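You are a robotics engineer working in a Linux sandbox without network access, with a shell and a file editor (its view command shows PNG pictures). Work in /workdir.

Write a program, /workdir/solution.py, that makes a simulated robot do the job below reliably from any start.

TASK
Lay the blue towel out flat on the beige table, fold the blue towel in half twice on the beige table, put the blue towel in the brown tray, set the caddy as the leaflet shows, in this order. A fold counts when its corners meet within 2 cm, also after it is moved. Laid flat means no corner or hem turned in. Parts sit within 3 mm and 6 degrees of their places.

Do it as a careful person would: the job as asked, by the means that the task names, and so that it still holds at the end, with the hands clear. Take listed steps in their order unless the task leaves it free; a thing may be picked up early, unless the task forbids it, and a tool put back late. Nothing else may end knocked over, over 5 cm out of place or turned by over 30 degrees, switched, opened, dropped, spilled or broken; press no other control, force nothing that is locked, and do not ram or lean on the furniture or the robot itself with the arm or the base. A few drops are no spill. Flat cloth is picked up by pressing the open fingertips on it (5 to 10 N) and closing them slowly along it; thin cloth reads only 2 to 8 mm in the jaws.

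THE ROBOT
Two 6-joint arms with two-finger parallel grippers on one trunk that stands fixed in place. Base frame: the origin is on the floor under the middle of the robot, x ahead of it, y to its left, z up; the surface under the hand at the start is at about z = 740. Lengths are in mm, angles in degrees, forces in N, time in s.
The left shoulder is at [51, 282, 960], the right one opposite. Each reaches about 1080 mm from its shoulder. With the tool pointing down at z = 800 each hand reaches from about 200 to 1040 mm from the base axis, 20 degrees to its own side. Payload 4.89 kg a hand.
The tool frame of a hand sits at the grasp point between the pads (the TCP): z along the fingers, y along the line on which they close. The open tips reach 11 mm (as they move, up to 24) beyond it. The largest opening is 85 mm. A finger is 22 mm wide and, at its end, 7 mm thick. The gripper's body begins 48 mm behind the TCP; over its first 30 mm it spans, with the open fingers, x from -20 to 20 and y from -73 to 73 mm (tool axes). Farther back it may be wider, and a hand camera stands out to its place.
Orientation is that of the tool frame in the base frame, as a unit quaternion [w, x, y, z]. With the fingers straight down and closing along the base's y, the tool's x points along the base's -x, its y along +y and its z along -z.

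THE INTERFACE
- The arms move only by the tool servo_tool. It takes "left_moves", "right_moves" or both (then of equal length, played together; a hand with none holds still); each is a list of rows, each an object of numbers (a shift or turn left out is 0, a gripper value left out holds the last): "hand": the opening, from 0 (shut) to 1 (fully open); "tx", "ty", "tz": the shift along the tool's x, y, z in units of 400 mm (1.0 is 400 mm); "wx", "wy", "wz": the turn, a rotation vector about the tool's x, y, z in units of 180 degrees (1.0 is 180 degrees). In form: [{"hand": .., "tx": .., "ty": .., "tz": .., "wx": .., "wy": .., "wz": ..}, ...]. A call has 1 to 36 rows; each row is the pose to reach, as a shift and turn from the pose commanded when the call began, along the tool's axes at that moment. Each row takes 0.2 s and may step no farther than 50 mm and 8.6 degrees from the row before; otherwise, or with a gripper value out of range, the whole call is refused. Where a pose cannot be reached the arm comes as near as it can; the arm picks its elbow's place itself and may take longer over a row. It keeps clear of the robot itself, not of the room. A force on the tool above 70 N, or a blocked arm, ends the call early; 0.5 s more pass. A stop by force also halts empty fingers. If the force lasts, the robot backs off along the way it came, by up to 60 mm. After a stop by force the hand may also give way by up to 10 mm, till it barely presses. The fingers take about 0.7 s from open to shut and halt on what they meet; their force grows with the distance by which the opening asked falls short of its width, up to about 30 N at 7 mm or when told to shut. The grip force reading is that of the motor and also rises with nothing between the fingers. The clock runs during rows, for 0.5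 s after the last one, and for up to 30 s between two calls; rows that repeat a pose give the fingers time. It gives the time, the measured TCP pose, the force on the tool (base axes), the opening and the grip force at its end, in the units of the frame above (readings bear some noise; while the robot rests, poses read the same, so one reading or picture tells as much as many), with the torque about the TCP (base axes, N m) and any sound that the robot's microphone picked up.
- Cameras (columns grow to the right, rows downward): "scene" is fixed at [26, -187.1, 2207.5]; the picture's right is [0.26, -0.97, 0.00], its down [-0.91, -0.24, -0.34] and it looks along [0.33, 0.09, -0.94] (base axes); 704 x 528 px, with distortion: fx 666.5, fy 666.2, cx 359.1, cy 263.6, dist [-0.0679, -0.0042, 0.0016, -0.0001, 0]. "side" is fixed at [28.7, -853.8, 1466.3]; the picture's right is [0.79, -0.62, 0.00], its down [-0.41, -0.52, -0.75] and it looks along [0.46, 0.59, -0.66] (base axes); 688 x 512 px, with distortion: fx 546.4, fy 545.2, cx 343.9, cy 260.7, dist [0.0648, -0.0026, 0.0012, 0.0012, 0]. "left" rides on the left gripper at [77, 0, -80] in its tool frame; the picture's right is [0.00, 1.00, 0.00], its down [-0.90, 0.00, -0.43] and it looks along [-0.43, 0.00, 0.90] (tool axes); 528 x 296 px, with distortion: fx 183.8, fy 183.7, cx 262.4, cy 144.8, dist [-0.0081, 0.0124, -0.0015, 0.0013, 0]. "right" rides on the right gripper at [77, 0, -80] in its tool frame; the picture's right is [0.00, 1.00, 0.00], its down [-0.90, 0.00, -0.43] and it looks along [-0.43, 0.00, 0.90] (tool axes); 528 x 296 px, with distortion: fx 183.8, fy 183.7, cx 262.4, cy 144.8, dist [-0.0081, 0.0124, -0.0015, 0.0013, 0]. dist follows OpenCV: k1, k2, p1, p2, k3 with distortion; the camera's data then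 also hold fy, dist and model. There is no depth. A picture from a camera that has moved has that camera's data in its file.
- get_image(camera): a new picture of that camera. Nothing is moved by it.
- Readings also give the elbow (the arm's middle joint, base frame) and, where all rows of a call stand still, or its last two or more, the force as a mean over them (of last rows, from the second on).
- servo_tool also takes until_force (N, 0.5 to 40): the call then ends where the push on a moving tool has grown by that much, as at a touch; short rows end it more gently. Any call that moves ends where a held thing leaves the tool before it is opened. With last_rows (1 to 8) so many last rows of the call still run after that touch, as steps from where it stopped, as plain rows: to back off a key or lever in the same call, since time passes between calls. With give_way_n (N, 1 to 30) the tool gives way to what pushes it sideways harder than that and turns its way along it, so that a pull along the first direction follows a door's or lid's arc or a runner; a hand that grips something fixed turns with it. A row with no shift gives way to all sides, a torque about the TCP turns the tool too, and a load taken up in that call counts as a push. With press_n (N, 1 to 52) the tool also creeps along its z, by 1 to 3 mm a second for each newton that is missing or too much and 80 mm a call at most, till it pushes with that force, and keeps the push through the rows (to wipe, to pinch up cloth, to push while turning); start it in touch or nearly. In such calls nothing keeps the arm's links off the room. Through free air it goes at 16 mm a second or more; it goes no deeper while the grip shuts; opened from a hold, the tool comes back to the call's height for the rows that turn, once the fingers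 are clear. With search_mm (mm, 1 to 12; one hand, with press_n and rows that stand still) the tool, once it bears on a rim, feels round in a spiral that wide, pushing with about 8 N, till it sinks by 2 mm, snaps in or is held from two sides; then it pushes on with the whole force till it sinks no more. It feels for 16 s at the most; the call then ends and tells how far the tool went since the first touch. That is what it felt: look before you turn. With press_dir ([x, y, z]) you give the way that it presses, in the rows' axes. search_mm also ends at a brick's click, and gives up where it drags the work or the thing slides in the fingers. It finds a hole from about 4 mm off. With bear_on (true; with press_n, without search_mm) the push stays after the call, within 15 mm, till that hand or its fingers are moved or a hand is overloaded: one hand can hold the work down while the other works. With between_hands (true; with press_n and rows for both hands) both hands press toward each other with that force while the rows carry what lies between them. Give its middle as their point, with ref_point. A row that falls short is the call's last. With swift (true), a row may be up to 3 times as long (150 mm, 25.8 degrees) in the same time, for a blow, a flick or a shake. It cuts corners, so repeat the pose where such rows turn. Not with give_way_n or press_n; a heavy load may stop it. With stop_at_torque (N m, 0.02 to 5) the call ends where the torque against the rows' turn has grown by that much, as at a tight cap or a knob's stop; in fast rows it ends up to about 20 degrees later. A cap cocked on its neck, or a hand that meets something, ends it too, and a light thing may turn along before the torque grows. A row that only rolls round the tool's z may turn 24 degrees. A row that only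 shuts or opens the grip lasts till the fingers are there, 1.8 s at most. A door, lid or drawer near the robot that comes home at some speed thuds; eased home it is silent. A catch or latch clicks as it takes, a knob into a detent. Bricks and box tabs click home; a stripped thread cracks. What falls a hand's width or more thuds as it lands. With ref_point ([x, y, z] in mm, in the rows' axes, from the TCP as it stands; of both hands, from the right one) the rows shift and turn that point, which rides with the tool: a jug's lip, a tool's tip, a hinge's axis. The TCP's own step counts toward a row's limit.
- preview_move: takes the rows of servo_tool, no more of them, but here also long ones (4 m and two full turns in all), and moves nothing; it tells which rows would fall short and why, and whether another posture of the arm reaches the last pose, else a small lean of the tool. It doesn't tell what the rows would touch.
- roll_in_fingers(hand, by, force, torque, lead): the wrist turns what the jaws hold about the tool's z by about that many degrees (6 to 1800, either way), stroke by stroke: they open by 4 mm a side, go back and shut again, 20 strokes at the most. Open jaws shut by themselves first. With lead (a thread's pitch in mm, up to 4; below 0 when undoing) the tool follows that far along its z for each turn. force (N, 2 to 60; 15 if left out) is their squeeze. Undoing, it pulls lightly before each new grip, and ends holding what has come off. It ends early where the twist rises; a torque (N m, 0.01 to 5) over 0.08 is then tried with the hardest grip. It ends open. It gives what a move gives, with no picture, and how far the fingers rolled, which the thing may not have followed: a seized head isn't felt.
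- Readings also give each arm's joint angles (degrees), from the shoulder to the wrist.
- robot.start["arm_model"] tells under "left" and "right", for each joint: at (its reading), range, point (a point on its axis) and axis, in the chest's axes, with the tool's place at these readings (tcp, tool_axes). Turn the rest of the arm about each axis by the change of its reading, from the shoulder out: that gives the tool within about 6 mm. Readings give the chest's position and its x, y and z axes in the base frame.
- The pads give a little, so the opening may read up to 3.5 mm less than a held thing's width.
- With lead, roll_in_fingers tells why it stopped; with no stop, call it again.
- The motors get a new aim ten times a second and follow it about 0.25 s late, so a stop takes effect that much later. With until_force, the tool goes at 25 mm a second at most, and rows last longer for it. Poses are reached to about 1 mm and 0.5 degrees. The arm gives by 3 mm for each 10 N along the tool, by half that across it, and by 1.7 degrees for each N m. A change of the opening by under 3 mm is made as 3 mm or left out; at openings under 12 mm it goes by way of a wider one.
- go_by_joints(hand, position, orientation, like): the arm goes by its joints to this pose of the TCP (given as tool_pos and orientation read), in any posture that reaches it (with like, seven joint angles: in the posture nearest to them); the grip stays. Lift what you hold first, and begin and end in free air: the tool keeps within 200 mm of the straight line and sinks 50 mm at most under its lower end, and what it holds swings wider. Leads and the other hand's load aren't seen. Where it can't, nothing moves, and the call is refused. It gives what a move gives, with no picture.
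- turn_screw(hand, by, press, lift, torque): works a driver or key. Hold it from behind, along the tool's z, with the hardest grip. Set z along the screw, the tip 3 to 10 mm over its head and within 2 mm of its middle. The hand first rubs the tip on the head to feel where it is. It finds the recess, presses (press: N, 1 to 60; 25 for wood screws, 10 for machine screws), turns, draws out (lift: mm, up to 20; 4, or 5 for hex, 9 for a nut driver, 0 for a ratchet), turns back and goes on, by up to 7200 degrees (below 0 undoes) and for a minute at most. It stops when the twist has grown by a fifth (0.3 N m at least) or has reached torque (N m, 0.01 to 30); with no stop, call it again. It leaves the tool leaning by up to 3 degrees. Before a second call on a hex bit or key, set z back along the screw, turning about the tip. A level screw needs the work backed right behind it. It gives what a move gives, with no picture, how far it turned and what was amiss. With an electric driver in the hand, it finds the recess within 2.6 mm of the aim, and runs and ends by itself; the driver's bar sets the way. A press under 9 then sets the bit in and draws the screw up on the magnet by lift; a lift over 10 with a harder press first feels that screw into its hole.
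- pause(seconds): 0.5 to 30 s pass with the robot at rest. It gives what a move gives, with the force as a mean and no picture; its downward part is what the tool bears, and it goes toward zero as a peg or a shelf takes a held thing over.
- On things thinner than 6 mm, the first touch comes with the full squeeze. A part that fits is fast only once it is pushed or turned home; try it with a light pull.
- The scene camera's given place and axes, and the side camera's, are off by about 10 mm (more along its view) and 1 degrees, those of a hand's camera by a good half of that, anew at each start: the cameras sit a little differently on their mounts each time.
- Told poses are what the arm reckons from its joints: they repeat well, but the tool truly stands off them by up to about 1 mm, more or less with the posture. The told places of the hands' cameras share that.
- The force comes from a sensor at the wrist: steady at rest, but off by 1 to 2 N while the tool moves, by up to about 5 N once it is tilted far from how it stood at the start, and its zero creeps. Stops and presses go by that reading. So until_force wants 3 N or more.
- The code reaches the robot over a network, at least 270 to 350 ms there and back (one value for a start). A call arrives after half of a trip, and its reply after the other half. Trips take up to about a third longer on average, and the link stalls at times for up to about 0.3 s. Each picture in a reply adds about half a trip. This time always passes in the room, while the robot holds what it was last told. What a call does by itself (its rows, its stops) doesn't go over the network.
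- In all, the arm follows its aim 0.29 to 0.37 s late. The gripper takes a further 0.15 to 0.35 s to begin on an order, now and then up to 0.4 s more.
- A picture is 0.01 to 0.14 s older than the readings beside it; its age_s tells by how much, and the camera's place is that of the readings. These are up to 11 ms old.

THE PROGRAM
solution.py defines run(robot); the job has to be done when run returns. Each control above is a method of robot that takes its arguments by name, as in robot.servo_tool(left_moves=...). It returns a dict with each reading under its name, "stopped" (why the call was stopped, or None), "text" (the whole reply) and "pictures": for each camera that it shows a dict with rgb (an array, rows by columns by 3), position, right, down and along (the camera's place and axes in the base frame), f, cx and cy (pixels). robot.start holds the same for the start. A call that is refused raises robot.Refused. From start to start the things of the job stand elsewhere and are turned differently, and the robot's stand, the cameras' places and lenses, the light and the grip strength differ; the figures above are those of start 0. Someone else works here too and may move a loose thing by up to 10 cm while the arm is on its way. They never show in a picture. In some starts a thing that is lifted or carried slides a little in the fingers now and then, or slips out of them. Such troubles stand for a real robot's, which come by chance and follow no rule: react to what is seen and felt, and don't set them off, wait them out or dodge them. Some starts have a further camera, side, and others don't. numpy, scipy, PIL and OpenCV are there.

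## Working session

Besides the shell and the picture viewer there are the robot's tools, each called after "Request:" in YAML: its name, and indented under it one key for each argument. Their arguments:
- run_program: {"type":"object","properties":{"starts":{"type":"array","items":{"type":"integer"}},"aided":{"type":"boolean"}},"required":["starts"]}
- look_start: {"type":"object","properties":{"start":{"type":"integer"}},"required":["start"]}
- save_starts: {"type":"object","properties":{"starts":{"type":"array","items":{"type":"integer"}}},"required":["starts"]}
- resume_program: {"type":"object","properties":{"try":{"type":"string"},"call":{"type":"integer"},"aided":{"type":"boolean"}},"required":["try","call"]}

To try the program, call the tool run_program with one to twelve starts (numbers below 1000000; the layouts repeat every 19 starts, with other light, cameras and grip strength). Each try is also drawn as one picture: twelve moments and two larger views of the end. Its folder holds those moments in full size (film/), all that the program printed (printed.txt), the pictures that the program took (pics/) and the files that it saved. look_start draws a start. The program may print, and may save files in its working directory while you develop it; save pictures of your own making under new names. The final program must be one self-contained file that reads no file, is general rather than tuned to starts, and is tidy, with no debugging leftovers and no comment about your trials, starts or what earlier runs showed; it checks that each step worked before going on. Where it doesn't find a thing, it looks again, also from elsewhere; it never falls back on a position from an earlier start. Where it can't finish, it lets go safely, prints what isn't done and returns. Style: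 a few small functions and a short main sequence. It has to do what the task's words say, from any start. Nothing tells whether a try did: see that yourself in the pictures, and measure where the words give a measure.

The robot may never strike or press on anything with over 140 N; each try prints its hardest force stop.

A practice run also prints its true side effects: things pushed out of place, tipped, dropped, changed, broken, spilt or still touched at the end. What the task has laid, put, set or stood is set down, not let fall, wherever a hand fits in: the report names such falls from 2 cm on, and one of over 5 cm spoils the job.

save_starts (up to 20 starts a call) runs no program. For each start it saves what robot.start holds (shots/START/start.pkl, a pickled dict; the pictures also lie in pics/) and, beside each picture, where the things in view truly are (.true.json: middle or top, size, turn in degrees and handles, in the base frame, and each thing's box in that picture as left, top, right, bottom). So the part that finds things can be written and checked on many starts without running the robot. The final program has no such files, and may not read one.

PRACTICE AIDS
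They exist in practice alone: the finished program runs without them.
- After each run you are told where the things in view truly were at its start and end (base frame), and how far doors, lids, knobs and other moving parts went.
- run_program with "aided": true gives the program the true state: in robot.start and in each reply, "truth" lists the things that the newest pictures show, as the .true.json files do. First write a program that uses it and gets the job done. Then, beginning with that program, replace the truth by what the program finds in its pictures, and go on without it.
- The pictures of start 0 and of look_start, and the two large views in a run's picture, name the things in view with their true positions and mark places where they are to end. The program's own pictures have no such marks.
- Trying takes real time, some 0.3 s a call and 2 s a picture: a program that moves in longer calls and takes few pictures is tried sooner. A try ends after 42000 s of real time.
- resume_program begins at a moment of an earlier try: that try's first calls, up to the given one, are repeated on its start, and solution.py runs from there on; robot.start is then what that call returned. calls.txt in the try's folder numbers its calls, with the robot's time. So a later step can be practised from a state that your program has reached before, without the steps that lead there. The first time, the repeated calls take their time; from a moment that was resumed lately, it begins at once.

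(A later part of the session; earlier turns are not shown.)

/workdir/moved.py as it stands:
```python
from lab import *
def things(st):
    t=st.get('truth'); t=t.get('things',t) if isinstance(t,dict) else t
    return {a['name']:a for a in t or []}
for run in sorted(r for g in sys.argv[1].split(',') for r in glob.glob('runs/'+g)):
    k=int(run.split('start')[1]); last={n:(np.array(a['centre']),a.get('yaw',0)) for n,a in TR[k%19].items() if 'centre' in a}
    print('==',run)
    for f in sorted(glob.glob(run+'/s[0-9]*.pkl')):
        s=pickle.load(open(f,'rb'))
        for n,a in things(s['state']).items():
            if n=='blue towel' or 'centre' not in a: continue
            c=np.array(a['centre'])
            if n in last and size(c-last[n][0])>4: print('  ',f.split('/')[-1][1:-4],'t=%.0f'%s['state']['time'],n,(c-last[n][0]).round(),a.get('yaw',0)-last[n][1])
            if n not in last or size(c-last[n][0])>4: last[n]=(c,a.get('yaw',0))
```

Request:
run_program:
  starts: [96,99,101,103,104,107,108,109,110,111,112,113]
  aided: true

```text
start 96: the program ran to its end; ended at 1385 s after 685 calls; force stops 0; side effects: none; picture: runs/030_start96/film.png
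truly, at the start (base frame, mm): blue towel middle [851.0, -32.0, 761.0], its own corners [[789.0, -24.0, 743.0], [881.0, -112.0, 743.0], [951.0, 96.0, 743.0], [730.0, -13.0, 760.0]], 27% lying open; beige table top [928.0, -50.0, 740.0], turned -90.0 degrees; brown tray top [768.0, -430.0, 745.0], turned -90.0 degrees; tooth mug middle [769.0, 162.0, 784.0], turned -75.0 degrees; bud jar middle [770.0, 352.0, 775.0], turned -1.0 degrees; jar lid middle [672.0, 353.0, 754.0], turned 171.0 degrees; guest soap dish middle [666.0, 241.0, 751.0], turned 75.0 degrees; pink guest soap middle [779.0, 494.0, 752.0], turned -74.0 degrees; basin caddy middle [888.0, 315.0, 749.0], turned -90.0 degrees
truly, at the end (base frame, mm): blue towel middle [775.0, -435.0, 760.0], its own corners [[876.0, -486.0, 749.0], [878.0, -480.0, 755.0], [875.0, -492.0, 760.0], [866.0, -490.0, 767.0]], 24% lying open; beige table top [928.0, -50.0, 740.0], turned -90.0 degrees; brown tray top [768.0, -430.0, 745.0], turned -90.0 degrees; tooth mug middle [679.0, 452.0, 792.0], turned -60.0 degrees; bud jar middle [704.0, 377.0, 783.0], turned 90.0 degrees; jar lid middle [704.0, 377.0, 825.0], turned -154.0 degrees; guest soap dish middle [729.0, 304.0, 759.0], turned 109.0 degrees; pink guest soap middle [729.0, 304.0, 772.0], turned -71.0 degrees; basin caddy middle [704.0, 378.0, 749.0], turned -71.0 degrees

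start 99: the program ran to its end; ended at 1700 s after 822 calls; force stops 0; side effects: none; picture: runs/030_start99/film.png
truly, at the start (base frame, mm): blue towel middle [581.0, 264.0, 761.0], its own corners [[536.0, 234.0, 743.0], [657.0, 224.0, 743.0], [618.0, 438.0, 744.0], [477.0, 231.0, 759.0]], 30% lying open; beige table top [678.0, 300.0, 740.0], turned -90.0 degrees; brown tray top [518.0, -80.0, 745.0], turned -90.0 degrees; tooth mug middle [533.0, 773.0, 784.0], turned 172.0 degrees; bud jar middle [510.0, 664.0, 775.0], turned -164.0 degrees; jar lid middle [407.0, 509.0, 754.0], turned -88.0 degrees; guest soap dish middle [388.0, 605.0, 751.0], turned -89.0 degrees; pink guest soap middle [431.0, 784.0, 752.0], turned 49.0 degrees; towel tray middle [518.0, -80.0, 757.0], turned -90.0 degrees
truly, at the end (base frame, mm): blue towel middle [536.0, -70.0, 761.0], its own corners [[627.0, -4.0, 759.0], [618.0, -6.0, 765.0], [623.0, -6.0, 748.0], [629.0, -10.0, 752.0]], 23% lying open; beige table top [678.0, 300.0, 740.0], turned -90.0 degrees; brown tray top [518.0, -80.0, 745.0], turned -90.0 degrees; tooth mug middle [638.0, 741.0, 792.0], turned 172.0 degrees; bud jar middle [639.0, 664.0, 783.0], turned -163.0 degrees; jar lid middle [638.0, 664.0, 825.0], turned -87.0 degrees; guest soap dish middle [638.0, 586.0, 759.0], turned -90.0 degrees; pink guest soap middle [638.0, 587.0, 772.0], turned 90.0 degrees; towel tray middle [518.0, -80.0, 757.0], turned -90.0 degrees; basin caddy middle [638.0, 664.0, 749.0], turned -90.0 degrees

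start 101: the program ran to its end; ended at 798 s after 384 calls; force stops 0; side effects: none; picture: runs/030_start101/film.png
truly, at the start (base frame, mm): blue towel middle [738.0, -102.0, 764.0], its own corners [[683.0, -113.0, 743.0], [782.0, -194.0, 743.0], [785.0, 32.0, 743.0], [636.0, -149.0, 766.0]], 26% lying open; beige table top [878.0, -100.0, 740.0], turned -90.0 degrees; brown tray top [718.0, -480.0, 745.0], turned -90.0 degrees; tooth mug middle [622.0, 208.0, 784.0], turned 124.0 degrees; bud jar middle [729.0, 250.0, 775.0], turned -102.0 degrees; jar lid middle [721.0, 450.0, 754.0], turned -85.0 degrees; guest soap dish middle [743.0, 75.0, 751.0], turned -38.0 degrees; pink guest soap middle [643.0, 303.0, 752.0], turned 180.0 degrees; towel tray middle [718.0, -480.0, 757.0], turned -90.0 degrees; basin caddy middle [838.0, 265.0, 749.0], turned -90.0 degrees
truly, at the end (base frame, mm): blue towel middle [732.0, -493.0, 757.0], its own corners [[835.0, -545.0, 768.0], [844.0, -541.0, 766.0], [844.0, -554.0, 753.0], [845.0, -547.0, 748.0]], 27% lying open; beige table top [878.0, -100.0, 740.0], turned -90.0 degrees; brown tray top [718.0, -480.0, 745.0], turned -90.0 degrees; tooth mug middle [842.0, 337.0, 792.0], turned 120.0 degrees; bud jar middle [839.0, 260.0, 783.0], turned -105.0 degrees; jar lid middle [839.0, 260.0, 825.0], turned -88.0 degrees; guest soap dish middle [834.0, 183.0, 759.0], turned -93.0 degrees; pink guest soap middle [835.0, 182.0, 772.0], turned -92.0 degrees; towel tray middle [718.0, -480.0, 757.0], turned -90.0 degrees

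start 103: the program ran to its end; ended at 3157 s after 1463 calls; force stops 0; side effects: none; picture: runs/030_start103/film.png
truly, at the start (base frame, mm): blue towel middle [515.0, -273.0, 764.0], its own corners [[449.0, -251.0, 743.0], [538.0, -364.0, 748.0], [625.0, -196.0, 743.0], [408.0, -203.0, 743.0]], 24% lying open; beige table top [578.0, -300.0, 740.0], turned -90.0 degrees; brown tray top [418.0, -680.0, 745.0], turned -90.0 degrees; tooth mug middle [427.0, 100.0, 784.0], turned -172.0 degrees; bud jar middle [343.0, 38.0, 775.0], turned -153.0 degrees; jar lid middle [306.0, 190.0, 754.0], turned 161.0 degrees; guest soap dish middle [472.0, 269.0, 751.0], turned -172.0 degrees; pink guest soap middle [395.0, -56.0, 752.0], turned 84.0 degrees; basin caddy middle [538.0, 65.0, 749.0], turned -90.0 degrees; leaflet middle [724.0, -150.0, 873.0], turned -86.0 degrees; towel tray middle [418.0, -680.0, 757.0], turned -90.0 degrees
truly, at the end (base frame, mm): blue towel middle [410.0, -686.0, 762.0], its own corners [[478.0, -752.0, 748.0], [481.0, -754.0, 754.0], [477.0, -753.0, 759.0], [486.0, -740.0, 763.0]], 22% lying open; beige table top [578.0, -300.0, 740.0], turned -90.0 degrees; brown tray top [418.0, -680.0, 745.0], turned -90.0 degrees; tooth mug middle [427.0, 100.0, 784.0], turned -172.0 degrees; bud jar middle [363.0, 268.0, 775.0], turned -154.0 degrees; jar lid middle [306.0, 190.0, 754.0], turned 161.0 degrees; guest soap dish middle [472.0, 269.0, 751.0], turned -172.0 degrees; pink guest soap middle [329.0, 71.0, 752.0], turned 60.0 degrees; towel tray middle [418.0, -680.0, 757.0], turned -90.0 degrees

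start 104: the program ran to its end; ended at 1189 s after 552 calls; force stops 0; side effects: none; picture: runs/030_start104/film.png
truly, at the start (base frame, mm): blue towel middle [510.0, -305.0, 762.0], its own corners [[442.0, -283.0, 743.0], [532.0, -392.0, 746.0], [642.0, -239.0, 743.0], [411.0, -216.0, 743.0]], 26% lying open; beige table top [578.0, -300.0, 740.0], turned -90.0 degrees; brown tray top [418.0, -680.0, 745.0], turned -90.0 degrees; tooth mug middle [510.0, -119.0, 784.0], turned 99.0 degrees; bud jar middle [407.0, 92.0, 775.0], turned 150.0 degrees; jar lid middle [289.0, 187.0, 754.0], turned -178.0 degrees; guest soap dish middle [388.0, -111.0, 751.0], turned -42.0 degrees; pink guest soap middle [258.0, 92.0, 752.0], turned 137.0 degrees; basin caddy middle [538.0, 65.0, 749.0], turned -90.0 degrees; towel tray middle [418.0, -680.0, 757.0], turned -90.0 degrees; leaflet middle [749.0, -231.0, 873.0], turned -89.0 degrees
truly, at the end (base frame, mm): blue towel middle [441.0, -690.0, 760.0], its own corners [[539.0, -752.0, 750.0], [538.0, -753.0, 756.0], [539.0, -756.0, 762.0], [530.0, -756.0, 768.0]], 24% lying open; beige table top [578.0, -300.0, 740.0], turned -90.0 degrees; brown tray top [418.0, -680.0, 745.0], turned -90.0 degrees; tooth mug middle [539.0, 142.0, 792.0], turned 99.0 degrees; bud jar middle [538.0, 63.0, 783.0], turned 150.0 degrees; jar lid middle [539.0, 63.0, 825.0], turned -178.0 degrees; guest soap dish middle [537.0, -13.0, 759.0], turned -90.0 degrees; pink guest soap middle [539.0, -13.0, 772.0], turned -90.0 degrees; towel tray middle [418.0, -680.0, 757.0], turned -90.0 degrees; basin caddy middle [538.0, 64.0, 749.0], turned -90.0 degrees

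start 107: the program ran to its end; ended at 632 s after 299 calls; force stops 0; side effects: none; picture: runs/030_start107/film.png
truly, at the start (base frame, mm): blue towel middle [754.0, -186.0, 763.0], its own corners [[695.0, -188.0, 743.0], [800.0, -259.0, 744.0], [835.0, -60.0, 743.0], [643.0, -213.0, 759.0]], 27% lying open; beige table top [928.0, -150.0, 740.0], turned -90.0 degrees; brown tray top [768.0, -530.0, 745.0], turned -90.0 degrees; tooth mug middle [731.0, 210.0, 784.0], turned -166.0 degrees; bud jar middle [666.0, 361.0, 775.0], turned -157.0 degrees; jar lid middle [757.0, 322.0, 754.0], turned -36.0 degrees; guest soap dish middle [625.0, 260.0, 751.0], turned -112.0 degrees; pink guest soap middle [728.0, 39.0, 752.0], turned 32.0 degrees; basin caddy middle [888.0, 215.0, 749.0], turned -90.0 degrees
truly, at the end (base frame, mm): blue towel middle [786.0, -543.0, 758.0], its own corners [[891.0, -591.0, 767.0], [903.0, -591.0, 759.0], [903.0, -592.0, 753.0], [904.0, -585.0, 748.0]], 25% lying open; beige table top [928.0, -150.0, 740.0], turned -90.0 degrees; brown tray top [768.0, -530.0, 745.0], turned -90.0 degrees; tooth mug middle [891.0, 288.0, 792.0], turned -167.0 degrees; bud jar middle [890.0, 210.0, 783.0], turned -158.0 degrees; jar lid middle [890.0, 210.0, 825.0], turned -37.0 degrees; guest soap dish middle [887.0, 132.0, 759.0], turned -90.0 degrees; pink guest soap middle [888.0, 134.0, 772.0], turned 89.0 degrees

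start 108: the program ran to its end; ended at 1279 s after 630 calls; force stops 0; side effects: none; picture: runs/030_start108/film.png
truly, at the start (base frame, mm): blue towel middle [769.0, -116.0, 760.0], its own corners [[703.0, -119.0, 743.0], [811.0, -208.0, 743.0], [879.0, 15.0, 744.0], [671.0, -131.0, 769.0]], 30% lying open; beige table top [878.0, -100.0, 740.0], turned -90.0 degrees; brown tray top [718.0, -480.0, 745.0], turned -90.0 degrees; tooth mug middle [658.0, 22.0, 784.0], turned 4.0 degrees; bud jar middle [683.0, 128.0, 775.0], turned -29.0 degrees; jar lid middle [592.0, 442.0, 754.0], turned 98.0 degrees; guest soap dish middle [608.0, 253.0, 751.0], turned 97.0 degrees; pink guest soap middle [705.0, 349.0, 752.0], turned -116.0 degrees; basin caddy middle [838.0, 265.0, 749.0], turned -90.0 degrees
truly, at the end (base frame, mm): blue towel middle [708.0, -489.0, 758.0], its own corners [[809.0, -553.0, 748.0], [815.0, -552.0, 754.0], [810.0, -551.0, 764.0], [799.0, -558.0, 765.0]], 25% lying open; beige table top [878.0, -100.0, 740.0], turned -90.0 degrees; brown tray top [718.0, -480.0, 745.0], turned -90.0 degrees; tooth mug middle [844.0, 339.0, 792.0], turned 2.0 degrees; bud jar middle [840.0, 261.0, 783.0], turned -33.0 degrees; jar lid middle [839.0, 261.0, 825.0], turned 95.0 degrees; guest soap dish middle [835.0, 183.0, 759.0], turned 86.0 degrees; pink guest soap middle [835.0, 184.0, 772.0], turned -93.0 degrees

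start 109: the program ran to its end; ended at 833 s after 406 calls; force stops 0; side effects: none; picture: runs/030_start109/film.png
truly, at the start (base frame, mm): blue towel middle [446.0, -318.0, 760.0], its own corners [[369.0, -328.0, 743.0], [498.0, -412.0, 745.0], [545.0, -172.0, 744.0], [328.0, -320.0, 765.0]], 32% lying open; beige table top [578.0, -300.0, 740.0], turned -90.0 degrees; brown tray top [418.0, -680.0, 745.0], turned -90.0 degrees; tooth mug middle [456.0, -132.0, 784.0], turned 65.0 degrees; bud jar middle [361.0, -165.0, 775.0], turned -38.0 degrees; jar lid middle [401.0, 221.0, 754.0], turned -89.0 degrees; guest soap dish middle [316.0, -16.0, 751.0], turned 12.0 degrees; pink guest soap middle [302.0, 219.0, 752.0], turned 94.0 degrees; basin caddy middle [538.0, 65.0, 749.0], turned -90.0 degrees; towel tray middle [418.0, -680.0, 757.0], turned -90.0 degrees; leaflet middle [796.0, -169.0, 873.0], turned -85.0 degrees
truly, at the end (base frame, mm): blue towel middle [429.0, -692.0, 756.0], its own corners [[544.0, -750.0, 753.0], [541.0, -750.0, 748.0], [534.0, -746.0, 769.0], [545.0, -745.0, 759.0]], 26% lying open; beige table top [578.0, -300.0, 740.0], turned -90.0 degrees; brown tray top [418.0, -680.0, 745.0], turned -90.0 degrees; tooth mug middle [541.0, 138.0, 792.0], turned 64.0 degrees; bud jar middle [539.0, 61.0, 783.0], turned -44.0 degrees; jar lid middle [539.0, 60.0, 825.0], turned -90.0 degrees; guest soap dish middle [536.0, -16.0, 759.0], turned 89.0 degrees; pink guest soap middle [537.0, -17.0, 772.0], turned 88.0 degrees; basin caddy middle [539.0, 61.0, 749.0], turned -91.0 degrees; towel tray middle [418.0, -680.0, 757.0], turned -90.0 degrees; pack of kitchen rolls middle [625.0, -1212.0, 1060.0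], turned -89.0 degrees

start 110: the program ran to its end; ended at 816 s after 397 calls; force stops 0; side effects: none; picture: runs/030_start110/film.png
truly, at the start (base frame, mm): blue towel middle [470.0, -167.0, 761.0], its own corners [[406.0, -183.0, 743.0], [536.0, -240.0, 743.0], [535.0, -24.0, 743.0], [345.0, -184.0, 743.0]], 28% lying open; beige table top [628.0, -150.0, 740.0], turned -90.0 degrees; brown tray top [468.0, -530.0, 745.0], turned -90.0 degrees; tooth mug middle [524.0, 5.0, 784.0], turned -100.0 degrees; bud jar middle [461.0, 173.0, 775.0], turned -68.0 degrees; jar lid middle [438.0, 268.0, 754.0], turned 109.0 degrees; guest soap dish middle [334.0, 242.0, 751.0], turned 2.0 degrees; pink guest soap middle [367.0, 81.0, 752.0], turned 84.0 degrees; basin caddy middle [588.0, 215.0, 749.0], turned -90.0 degrees; towel tray middle [468.0, -530.0, 757.0], turned -90.0 degrees; leaflet middle [838.0, 64.0, 873.0], turned -100.0 degrees
truly, at the end (base frame, mm): blue towel middle [469.0, -533.0, 760.0], its own corners [[566.0, -586.0, 761.0], [561.0, -581.0, 766.0], [573.0, -578.0, 750.0], [570.0, -586.0, 755.0]], 23% lying open; beige table top [628.0, -150.0, 740.0], turned -90.0 degrees; brown tray top [468.0, -530.0, 745.0], turned -90.0 degrees; tooth mug middle [589.0, 292.0, 792.0], turned -101.0 degrees; bud jar middle [589.0, 213.0, 783.0], turned -68.0 degrees; jar lid middle [589.0, 214.0, 825.0], turned 108.0 degrees; guest soap dish middle [588.0, 137.0, 759.0], turned 90.0 degrees; pink guest soap middle [589.0, 136.0, 772.0], turned 89.0 degrees; towel tray middle [468.0, -530.0, 757.0], turned -90.0 degrees; basin caddy middle [589.0, 214.0, 749.0], turned -90.0 degrees

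start 111: the program ran to its end; ended at 612 s after 299 calls; force stops 0; side effects: none; picture: runs/030_start111/film.png
truly, at the start (base frame, mm): blue towel middle [469.0, -171.0, 760.0], its own corners [[419.0, -192.0, 743.0], [532.0, -197.0, 743.0], [506.0, -5.0, 743.0], [359.0, -218.0, 756.0]], 31% lying open; beige table top [628.0, -150.0, 740.0], turned -90.0 degrees; brown tray top [468.0, -530.0, 745.0], turned -90.0 degrees; tooth mug middle [519.0, 23.0, 784.0], turned -11.0 degrees; bud jar middle [331.0, 328.0, 775.0], turned 66.0 degrees; jar lid middle [423.0, 344.0, 754.0], turned 4.0 degrees; guest soap dish middle [352.0, -14.0, 751.0], turned -31.0 degrees; pink guest soap middle [436.0, 227.0, 752.0], turned -17.0 degrees; basin caddy middle [588.0, 215.0, 749.0], turned -90.0 degrees; leaflet middle [783.0, 3.0, 873.0], turned -95.0 degrees; towel tray middle [468.0, -530.0, 757.0], turned -90.0 degrees
truly, at the end (base frame, mm): blue towel middle [474.0, -539.0, 757.0], its own corners [[575.0, -599.0, 768.0], [584.0, -595.0, 766.0], [583.0, -597.0, 757.0], [583.0, -604.0, 748.0]], 26% lying open; beige table top [628.0, -150.0, 740.0], turned -90.0 degrees; brown tray top [468.0, -530.0, 745.0], turned -90.0 degrees; tooth mug middle [592.0, 287.0, 792.0], turned -10.0 degrees; bud jar middle [592.0, 208.0, 783.0], turned 65.0 degrees; jar lid middle [593.0, 208.0, 825.0], turned 4.0 degrees; guest soap dish middle [590.0, 131.0, 759.0], turned -90.0 degrees; pink guest soap middle [592.0, 130.0, 772.0], turned 89.0 degrees; towel tray middle [468.0, -530.0, 757.0], turned -90.0 degrees; basin caddy middle [592.0, 208.0, 749.0], turned -90.0 degrees

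start 112: the program ran to its end; ended at 1003 s after 496 calls; force stops 0; side effects: none; picture: runs/030_start112/film.png
truly, at the start (base frame, mm): blue towel middle [775.0, -90.0, 761.0], its own corners [[714.0, -91.0, 743.0], [818.0, -172.0, 743.0], [840.0, 43.0, 743.0], [667.0, -87.0, 758.0]], 29% lying open; beige table top [928.0, -50.0, 740.0], turned -90.0 degrees; brown tray top [768.0, -430.0, 745.0], turned -90.0 degrees; tooth mug middle [724.0, 220.0, 784.0], turned -96.0 degrees; bud jar middle [767.0, 362.0, 775.0], turned 142.0 degrees; jar lid middle [744.0, 476.0, 754.0], turned -160.0 degrees; guest soap dish middle [638.0, 91.0, 751.0], turned 68.0 degrees; pink guest soap middle [656.0, 358.0, 752.0], turned 56.0 degrees
truly, at the end (base frame, mm): blue towel middle [766.0, -438.0, 761.0], its own corners [[853.0, -491.0, 773.0], [867.0, -483.0, 760.0], [866.0, -495.0, 757.0], [865.0, -499.0, 750.0]], 24% lying open; beige table top [928.0, -50.0, 740.0], turned -90.0 degrees; brown tray top [768.0, -430.0, 745.0], turned -90.0 degrees; tooth mug middle [890.0, 384.0, 792.0], turned -92.0 degrees; bud jar middle [889.0, 307.0, 783.0], turned 141.0 degrees; jar lid middle [889.0, 306.0, 825.0], turned -162.0 degrees; guest soap dish middle [887.0, 230.0, 759.0], turned 89.0 degrees; pink guest soap middle [888.0, 229.0, 772.0], turned 89.0 degrees

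start 113: the program ran to its end; ended at 1083 s after 497 calls; force stops 0; side effects: none; picture: runs/030_start113/film.png
truly, at the start (base frame, mm): blue towel middle [504.0, 22.0, 761.0], its own corners [[444.0, 12.0, 743.0], [552.0, -61.0, 743.0], [575.0, 168.0, 744.0], [406.0, -4.0, 756.0]], 30% lying open; beige table top [628.0, 50.0, 740.0], turned -90.0 degrees; brown tray top [468.0, -330.0, 745.0], turned -90.0 degrees; tooth mug middle [462.0, 420.0, 784.0], turned -44.0 degrees; bud jar middle [324.0, 329.0, 775.0], turned -124.0 degrees; jar lid middle [395.0, 539.0, 754.0], turned 143.0 degrees; guest soap dish middle [470.0, 238.0, 751.0], turned 109.0 degrees; pink guest soap middle [351.0, 443.0, 752.0], turned -129.0 degrees; basin caddy middle [588.0, 415.0, 749.0], turned -90.0 degrees; leaflet middle [808.0, 148.0, 873.0], turned -91.0 degrees; towel tray middle [468.0, -330.0, 757.0], turned -90.0 degrees
truly, at the end (base frame, mm): blue towel middle [478.0, -338.0, 757.0], its own corners [[586.0, -398.0, 763.0], [582.0, -393.0, 774.0], [589.0, -396.0, 748.0], [594.0, -391.0, 752.0]], 25% lying open; beige table top [628.0, 50.0, 740.0], turned -90.0 degrees; brown tray top [468.0, -330.0, 745.0], turned -90.0 degrees; tooth mug middle [599.0, 489.0, 792.0], turned -48.0 degrees; bud jar middle [593.0, 411.0, 783.0], turned -123.0 degrees; jar lid middle [593.0, 411.0, 825.0], turned 139.0 degrees; guest soap dish middle [587.0, 335.0, 759.0], turned 86.0 degrees; pink guest soap middle [587.0, 334.0, 772.0], turned -95.0 degrees; basin caddy middle [593.0, 412.0, 749.0], turned -95.0 degrees; towel tray middle [468.0, -330.0, 757.0], turned -90.0 degrees; pack of kitchen rolls middle [675.0, -862.0, 1060.0],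 turned -89.0 degrees
```

```bash
cd /workdir && cat su.py | head -50; python3 su.py '030*' | cut -c1-460; grep -h "Stopped\|job is done" runs/030*/log.txt
```

```text
import sys,glob,re,numpy as np
def C(l): return np.array(re.findall(r'\((-?\d+),(-?\d+),(-?\d+)\)',l),float)
def spread(c):
    D=np.linalg.norm(c[:,None,:2]-c[:,:2],axis=-1)
    if D.max()<110: return '<<%d>>'%D.max()
    p=np.sort(D[np.triu_indices(4,1)])[:2]
    return '<%d,%d>'%tuple(p) if p.max()<60 else ''
for d in sorted(glob.glob('runs/'+sys.argv[1])):
    o=[]
    for l in open(d+'/log.txt'):
        w=l.split()
        if not w: continue
        if w[0]=='ROUND': o.append('\n  R'+w[1][2:]+':')
        elif w[0]=='FLAT?': o.append('[%s]'%re.search(r'\] (\d\.\d\d)',l)[1])
        elif w[0]=='TIP': o.append('peel' if 'peel' in l else 'tip')
        elif w[0]=='TRAILING': o.append('tr'+w[-1].split('.')[0])
        elif w[0]=='taut': o.append('T'+w[1])
        elif w[0]=='TAUT': o.append('x%s'%w[1]+'/'.join('%d'%float(x) for x in re.findall(r': (-?[\d.]+)',l)))
        elif w[0]=='LAYERS' and len(C(l))==4 and (w[1]!='2' or w[2]=='right'): o.append(spread(C(l)))
        elif w[0]=='CARRY' and len(w[1])==1: o.append(w[1])
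        elif w[0]=='TROUBLE': o.append('!'+'_'.join(w[2:6])+'!')
        elif w[0] in('STOWED','CRASH','GATE','DONE','PARTS'): o.append(' '.join(w[:3]))
    print(d.split('/')[-1][4:],' '.join(o))
start101 DONE finding the DONE making room 
  R147: [0.26] tip tr292 T543 [0.54] T394 [0.94] T380 [1.00] x1-2/-9 x11/-1 <9,9> x20 <<9>> <<13>> DONE folding the DONE setting the
start103 DONE finding the DONE making room 
  R106: [0.26] tip tr204 [0.52] tip tr259 T526 [0.58] T401 [1.02] x10/2 <7,9> x20 <<11>> !folded_towel_is_askew! 
  R423: [0.07] tip !towel_is_not_in! [0.19] tip tr199 [0.43] tip tr297 T473 [0.75] T425 [1.02] x11/0 <5,11> x20 <<8>> !folded_towel_is_askew! 
  R796: [0.07] tip !towel_is_not_in! [0.21] tip tr276 T515 [0.47] T375 [0.74] tip tr197 [0.45] tip tr267 T529 [0.44] T397 [1.01] x1-1/1 <4,10> x20 <<8>> !folded_towel_is_askew! 
  R1300: [0.05] tip !towel_is_not_in! [0.20] tip tr204 [0.52] tip tr196 [0.48] tip tr292 T553 [0.40] tip tr252 T449 [0.47] T440 [1.01] x11/0 <11,12> x20 <<9>> !folded_towel_is_askew! 
  R1791: [0.07] tip !towel_is_not_in! [0.23] tip tr207 [0.42] tip tr275 T526 [0.60] T395 [1.01] x1-1/2 <9,13> x20 <<9>> !folded_towel_is_askew! 
  R2168: [0.06] tip !towel_is_not_in! [0.20] tip tr100 [0.34] tip tr256 !left_arm_fell_short! [0.55] tip tr240 !left_arm_fell_short! [0.61] tip tr263 !left_arm_fell_short! [0.42] tip tr214 T472 [0.66] T419 [1.00] T421 [1.02] x10/-2 <3,12> x20 <<25>> !corners_of_the_second! 
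  R2729: [0.26] tip !towel_is_not_in! [0.31] tip tr245 T414 [0.37] tip tr194 [0.55] tip tr282 T539 [0.55] T389 [1.02] x10/-1 <14,17> x20 <<14>> !folded_towel_is_askew! !towel_could_not_be!
start104 DONE finding the DONE making room 
  R119: [0.27] tip !fingers_catch_no_cloth! [0.27] tip tr202 [0.53] tip tr236 T516 [0.55] T405 [1.01] x1-3/3 !corners_of_the_first! 
  R431: [0.51] tip tr135 [0.44] tip trNone [0.57] tip tr256 T513 [0.51] T395 [0.69] tip tr256 T510 [0.47] T403 [0.97] T420 [1.02] x10/1 <6,8> x20 <<17>> <<9>> DONE folding the DONE setting the
start107 DONE finding the DONE making room 
  R115: [0.28] tip tr289 T542 [0.55] T393 [1.02] x10/2 <12,13> x20 <<10>> <<14>> DONE folding the DONE setting the
start108 DONE finding the DONE making room 
  R145: [0.31] tip tr258 T514 [0.60] T379 [0.93] T385 [1.01] x1-7/6 x14/5 x13/7 <4,8> x212 x20 <<24>> !corners_of_the_second! 
  R471: [0.26] tip !towel_is_not_in! [0.33] tip tr188 [0.44] tip tr273 T530 [0.53] T406 [0.98] T414 [1.02] x1-2/2 <12,19> !corners_of_the_first! 
  R836: [0.50] T413 [1.03] x10/11 x12/2 <3,5> x20 <<17>> <<17>> DONE folding the DONE setting the
start109 DONE finding the DONE making room 
  R142: [0.33] tip tr256 T433 [0.72] tip tr284 T492 [0.52] tip tr207 [0.43] tip tr288 T495 [0.52] T403 [1.02] x1-7/-19 x11/-3 <12,16> x20 <<10>> <<11>> DONE folding the DONE setting the
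start110 DONE finding the DONE making room 
  R150: [0.29] tip tr290 T476 [0.41] T411 [0.35] tip tr198 [0.40] tip tr242 T472 [0.52] T393 [1.00] x1-17/2 x1-5/3 <6,15> x20 <<14>> <<12>> DONE folding the DONE setting the
start111 DONE finding the DONE making room 
  R117: [0.31] tip tr293 T533 [0.61] T405 [1.02] x11/0 <10,14> x20 <<11>> <<9>> DONE folding the DONE setting the
start112 DONE finding the DONE making room 
  R118: [0.29] tip tr255 T498 [0.53] T398 [1.02] x10/1 <15,16> x20 <<18>> !corners_of_the_second! 
  R354: [0.26] peel tr191 [0.52] tip tr266 T529 [0.59] T407 [0.99] T417 [1.02] x10/6 x13/4 <8,9> x20 <<17>> <<16>> DONE folding the DONE setting the
start113 DONE finding the DONE making room 
  R141: [0.30] tip tr111 [0.38] tip !towel_slipped_out_of! [0.22] tip !towel_is_not_in! [0.29] tip tr135 [0.43] tip trNone [0.38] tip tr239 T431 [0.77] tip tr223 T449 [0.85] tip tr230 T499 [0.58] T390 [0.98] T404 [1.00] x11/1 <11,16> x20 <<9>> <<12>> DONE folding the DONE setting the
start96 DONE finding the DONE making room 
  R110: [0.28] tip tr258 T503 [0.55] T396 [0.92] T392 [0.92] T395 [1.00] T403 [1.02] x11/1 <8,15> x20 <<15>> !folded_towel_is_askew! 
  R539: [0.26] tip !towel_is_not_in! [0.28] tip tr275 T511 [0.49] T413 [0.62] tip tr275 T458 [0.71] T422 [0.87] T420 [1.01] T404 [1.01] x11/3 <5,14> x20 <<18>> <<15>> DONE folding the DONE setting the
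start99 DONE finding the DONE making room 
  R147: [0.29] tip tr163 [0.36] tip tr224 !is_no_room_for! [0.57] tip trNone [0.43] tip tr263 T527 [0.59] T399 [0.92] T413 [1.00] x10/3 <11,13> x20 <<14>> !corners_of_the_second! 
  R574: [0.27] peel tr202 [0.42] tip !towel_is_not_in! [0.30] tip tr197 [0.56] tip tr178 [0.58] tip tr275 T494 [0.50] T405 [1.00] x10/5 x11/7 x13/-6 <11,16> !corners_of_the_first! 
  R997: [0.52] tip tr196 [0.40] tip tr272 T468 [0.56] T393 [0.94] T409 [1.00] x1-1/-6 x11/-1 <17,20> !corners_of_the_first! 
  R1290: [0.51] T423 [1.00] x10/3 <6,11> x20 <<11>> <<11>> DONE folding the DONE setting the
The job is done.
Stopped, as the towel could not be folded and put in the tray. Not done: folding the towel and putting it in the tray, setting the caddy.
The job is done.
The job is done.
The job is done.
The job is done.
The job is done.
The job is done.
The job is done.
The job is done.
The job is done.
The job is done.
```

```bash
cd /workdir && python3 moved.py '030_start96' | cut -c1-120; for k in 96 101 107 108 111 112 113; do echo "== $k"; sed -n '/DONE folding/,$p' runs/030_start$k/log.txt | grep "down\|sought\|HOVER\|nogrip\|TROUBLE\|WHY" | cut -c1-12 | tr '\n' ' ' | cut -c1-700; echo; done
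```

```text
== runs/030_start96
   020_parkingplace t=86 tooth mug [-93. 291.   0.] 4.0
   023_seetowel t=118 guest soap dish [204. 303.   0.] 0.0
   169_caddystands t=1129 tooth mug [212. -62.  15.] 1.0
   169_caddystands t=1129 basin caddy [ 65. -18.   0.] -12.0
   169_caddystands t=1129 leaflet [31. -6.  0.] -7.0
   170_locate t=1146 tooth mug [-212.   62.  -15.] 1.0
   175_caddystands t=1170 tooth mug [295. -80.  18.] 7.0
   176_locate t=1189 tooth mug [-292.   79.  -10.] 2.0
   176_locate t=1189 bud jar [-131.  -30.    0.] 73.0
   176_locate t=1189 jar lid [-52.  13.   0.] -44.0
   176_locate t=1189 pink guest soap [-11.  25.   0.] -11.0
   176_locate t=1189 basin caddy [-250.   81.    0.] 31.0
   183_caddystands t=1221 bud jar [64. 56. 38.] 18.0
   184_locate t=1233 bud jar [  0.   0. -30.] 0.0
   190_caddystands t=1260 jar lid [84. 11. 88.] -281.0
   191_locate t=1272 jar lid [  0.   0. -17.] 0.0
   195_locate t=1294 guest soap dish [ -5. -11.   0.] 0.0
   200_caddystands t=1319 guest soap dish [-136. -228.   26.] 34.0
   201_locate t=1328 guest soap dish [  0.  -1. -18.] 0.0
   206_caddystands t=1354 pink guest soap [ -39. -216.   40.] 14.0
   207_locate t=1366 pink guest soap [  0.   1. -20.] 0.0
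== 96
HOVER [416.6 down 11.7 t= HOVER [ -4.4 down 19.1 t= down 13.2 t= HOVER [  5.8 down 0.4 t=1 HOVER [-0.1  down 0.2 t=1 WHY t=1288.1 HOVER [ 1.1  down 0.9 t=1 HOVER [ 0.5  down 0.1 t=1 

== 101
HOVER [ -0.7 down 5.8 t=5 sought -4.1  down -3.4 t= HOVER [ -1.8 down -0.7 t= HOVER [ 0.   down 0.4 t=6 HOVER [ 0.2  down -0.5 t= HOVER [ 0.5  down 0.1 t=7 HOVER [ 0.1  down -0.3 t= 

== 107
HOVER [ -0.1 down -0.2 t= HOVER [ 0.   down -0.3 t= HOVER [  0.1 down -0.6 t= HOVER [-0.3  down 5.2 t=5 sought -0.9  HOVER [-0.1  down -0.1 t= 

== 108
HOVER [ -0.7 down 7.0 t=1 sought -1.3  HOVER [ -1.4 down 0.6 t=1 HOVER [-0.2  down -0.1 t= HOVER [ 0.   down -0.1 t= HOVER [-0.9  down 0.1 t=1 

== 111
HOVER [ -1.2 down 8.1 t=4 WHY t=455.0  sought 0.2 t HOVER [-1.   down 0.2 t=4 HOVER [-0.6  down 0.3 t=5 HOVER [ 0.6  down 0.2 t=5 HOVER [-0.5  down 0.7 t=5 

== 112
HOVER [ -0.7 down 5.8 t=7 sought -4.6  down -4.5 t= HOVER [ -1.  down 0.5 t=8 HOVER [ -0.8 down -0.4 t= HOVER [ -1.  down 0.0 t=9 HOVER [ 0.1  down -0.1 t= HOVER [-0.4  down 0.4 t=9 

== 113
HOVER [  0.4 down 0.2 t=9 HOVER [-0.6  down 6.3 t=9 sought -0.5  HOVER [ -1.6 down -0.4 t= HOVER [ 0.1  down 1.2 t=1 HOVER [-0.8  down 0.5 t=1 
```

```bash
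cd /workdir && grep -n "SURVEY\|OBLONG\|IN TRAY\|GAP" runs/030_start103/log.txt | cut -c1-150 | head -12; grep -n "seetowel" runs/030_start103/log.txt | sed -n 6,10p | cut -c1-60;  grep -n "OBLONG\|IN TRAY\|GAP" runs/030_start96/log.txt | cut -c1-150 | head -8; sed -n '/DONE folding/,$p' runs/030_start96/log.txt | cut -c1-200 | head -48
```

```text
101:GAP1 left 8.8 9.1
104:GAP1 right 1.5 5.6
106:OBLONG? [144.8 477.5] 0.926 [[274.0, -548.0], [320.0, -85.0], [409.0, -564.0], [459.0, -92.0]]
117:OBLONG? [147.1 237. ] 0.928 [[275.0, -488.0], [298.0, -258.0], [413.0, -506.0], [442.0, -278.0]]
120:GAP2 right 5.6 ('(279,-482,743) (283,-489,750) (275,-485,756) (276,-480,766)', 0.27)
133:OBLONG? [ 50. 222.] 0.858 [[336.0, -659.0], [336.0, -623.0], [556.0, -659.0], [556.0, -613.0]]
216:GAP1 left 10.5 10.0
219:GAP1 right 8.4 9.0
221:OBLONG? [145.2 476.7] 0.924 [[282.0, -552.0], [300.0, -85.0], [417.0, -556.0], [441.0, -85.0]]
234:OBLONG? [145.5 234.6] 0.939 [[276.0, -489.0], [289.0, -258.0], [415.0, -497.0], [432.0, -269.0]]
237:GAP2 right 6.9 ('(283,-485,743) (282,-488,752) (275,-484,757) (278,-481,766)', 0.27)
250:OBLONG? [ 50. 228.] 0.872 [[322.0, -659.0], [322.0, -619.0], [548.0, -659.0], [548.0, -611.0]]
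116:LOOK 63 seetowel right t=370.1 ('(279,-482,743) (283,-48
132:LOOK 72 seetowel right t=417.9 ('(556,-741,755) (545,-74
136:LOOK 73 seetowel right t=426.2 ('(556,-741,755) (545,-74
146:LOOK 78 seetowel right t=482.2 ('(437,-386,746) (446,-39
156:LOOK 83 seetowel right t=530.9 ('(350,-96,743) (333,-133
128:GAP1 left 9.8 8.3
131:GAP1 right 2.0 13.7
133:OBLONG? [141.5 476.5] 0.941 [[609.0, -298.0], [620.0, 173.0], [744.0, -297.0], [757.0, 173.0]]
144:OBLONG? [143.7 239.5] 0.931 [[605.0, -243.0], [619.0, -6.0], [742.0, -246.0], [759.0, -18.0]]
147:GAP2 right 14.7 ('(603,-238,758) (608,-226,767) (607,-225,745) (609,-240,751)', 0.27)
160:OBLONG? [166. 202.] 0.830 [[684.0, -521.0], [686.0, -377.0], [872.0, -513.0], [883.0, -361.0]]
291:GAP1 left 6.7 7.6
294:GAP1 right 2.5 11.2
DONE folding the towel and putting it in the tray t=1100 ('(876,-486,749) (878,-480,755) (875,-492,760) (866,-490,767)', 0.24)
LOOK 166 locate left t=1109.1
LOOK 167 locate left t=1113.5
LOOK 168 pick left t=1115.8
grip mug t=1122.8 stop: None | l [675.5, 452.9, 807.3] F [-0.2, -0.4, 0.1] w 55.7 g 33.7
CARRY mug [662.1 451.9  89.9] [10. 10. 10. 10. 10. 10. 10. 10. 10. 10. 10. 10. 10. 10. 10. 10. 10. 10.
 10. 28. 28. 28. 28. 28. 28.]
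LOOK 169 caddystands left t=1129.2
HOVER [416.6 376.7   0.6] 0.0
CARRY mug [662.1 451.9  89.9] [28. 28. 28. 28. 28. 28. 10. 10. 10. 10. 10. 10. 10. 10. 10. 10. 10. 10.
 10. 10. 10. 10. 10. 10. 10.]
down 11.7 t=1138.8 stop: stopped in row 2 (left hand): the force on the tool changed  | l [675.4, 452.8, 819.1] F [-0.2, 0.0, 0.8] w 55.2 g 33.5
LOOK 170 locate left t=1145.9
LOOK 171 locate left t=1148.1
LOOK 172 isseated left t=1150.4
SET mug off False [np.float64(0.0)] target [969.2 370.8 -12.1] {'centre': [676.0, 453.0, 784.0], 'yaw': -69.0, 'tilt': 0, 'foot_top_z': [740.0, 828.0]} {'centre': [953.0, 297.0, 749.0], 'yaw': -102.0,
LOOK 173 locate left t=1154.5
LOOK 174 pick left t=1156.7
grip mug t=1163.6 stop: None | l [676.5, 452.7, 807.3] F [0.2, -0.6, 0.4] w 56.1 g 34.1
CARRY mug [702.8 441.7  76.5] [10. 10. 10. 10. 10. 10. 10. 10. 10. 10. 10. 10. 10. 10. 10. 10. 10. 10.
 10. 26. 28. 28. 28. 28. 28.]
LOOK 175 caddystands left t=1170.1
HOVER [ -4.4 -19.4  -0.1] 0.37
down 19.1 t=1173.2 stop: stopped in row 3 (left hand): the force on the tool changed  | l [969.1, 370.9, 834.5] F [-0.3, 0.0, 0.0] w 55.7 g 33.8
CARRY mug [702.7 441.7  76.4] [28. 28. 28. 28. 28. 26. 10. 10. 10. 10. 10. 10. 10. 10. 10. 10. 10. 10.
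 10. 10. 10. 10. 10. 10. 10.]
down 13.2 t=1182.2 stop: stopped in row 3 (left hand): the force on the tool changed  | l [675.7, 453.0, 820.6] F [0.1, -0.7, -1.7] w 55.2 g 33.6
LOOK 176 locate left t=1189.1
LOOK 177 search left t=1192.2
LOOK 178 locate left t=1195.2
LOOK 179 isseated left t=1197.4
SET mug off [0.1 1.  0.8] [np.float64(1.0)] target [678.4 449.7  18.9] {'centre': [679.0, 452.0, 792.0], 'yaw': -60.0, 'tilt': 0, 'foot_top_z': [748.0, 836.0]} {'centre': [703.0, 378.0, 749.0], 'yaw':
LOOK 180 locate left t=1202.0
LOOK 181 locate left t=1204.8
LOOK 182 pick left t=1207.1
grip bud jar t=1214.0 stop: None | l [639.1, 321.1, 795.1] F [0.1, -0.5, 0.2] w 47.5 g 33.3
CARRY bud jar [671.3 348.9  99.4] [39. 39. 39. 39. 39. 39. 39. 39. 39. 39. 39. 39. 39. 39. 39. 39. 39. 39.
 39. 39. 39. 39. 39. 39. 39.]
LOOK 183 caddystands left t=1220.6
HOVER [  5.8 -15.1   0.4] 0.34
down 0.4 t=1225.0 stop: stopped in row 8 (left hand): the force on the tool changed  | l [703.2, 376.5, 803.3] F [-0.2, -0.6, 0.4] w 47.5 g 33.6
LOOK 184 locate left t=1232.9
LOOK 185 isseated left t=1234.9
SET bud jar off [-0.4  0.2 -0.4] [np.float64(1.0)] target [703.7 376.3  19. ] {'centre': [703.0, 378.0, 783.0], 'yaw': 90.0, 'tilt': 0, 'foot_top_z': [748.0, 818.0]} {'centre': [704.0, 378.0, 749.0], 
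LOOK 186 locate left t=1238.5
LOOK 187 search left t=1242.1
LOOK 188 locate left t=1245.6
LOOK 189 pick left t=1248.0
```

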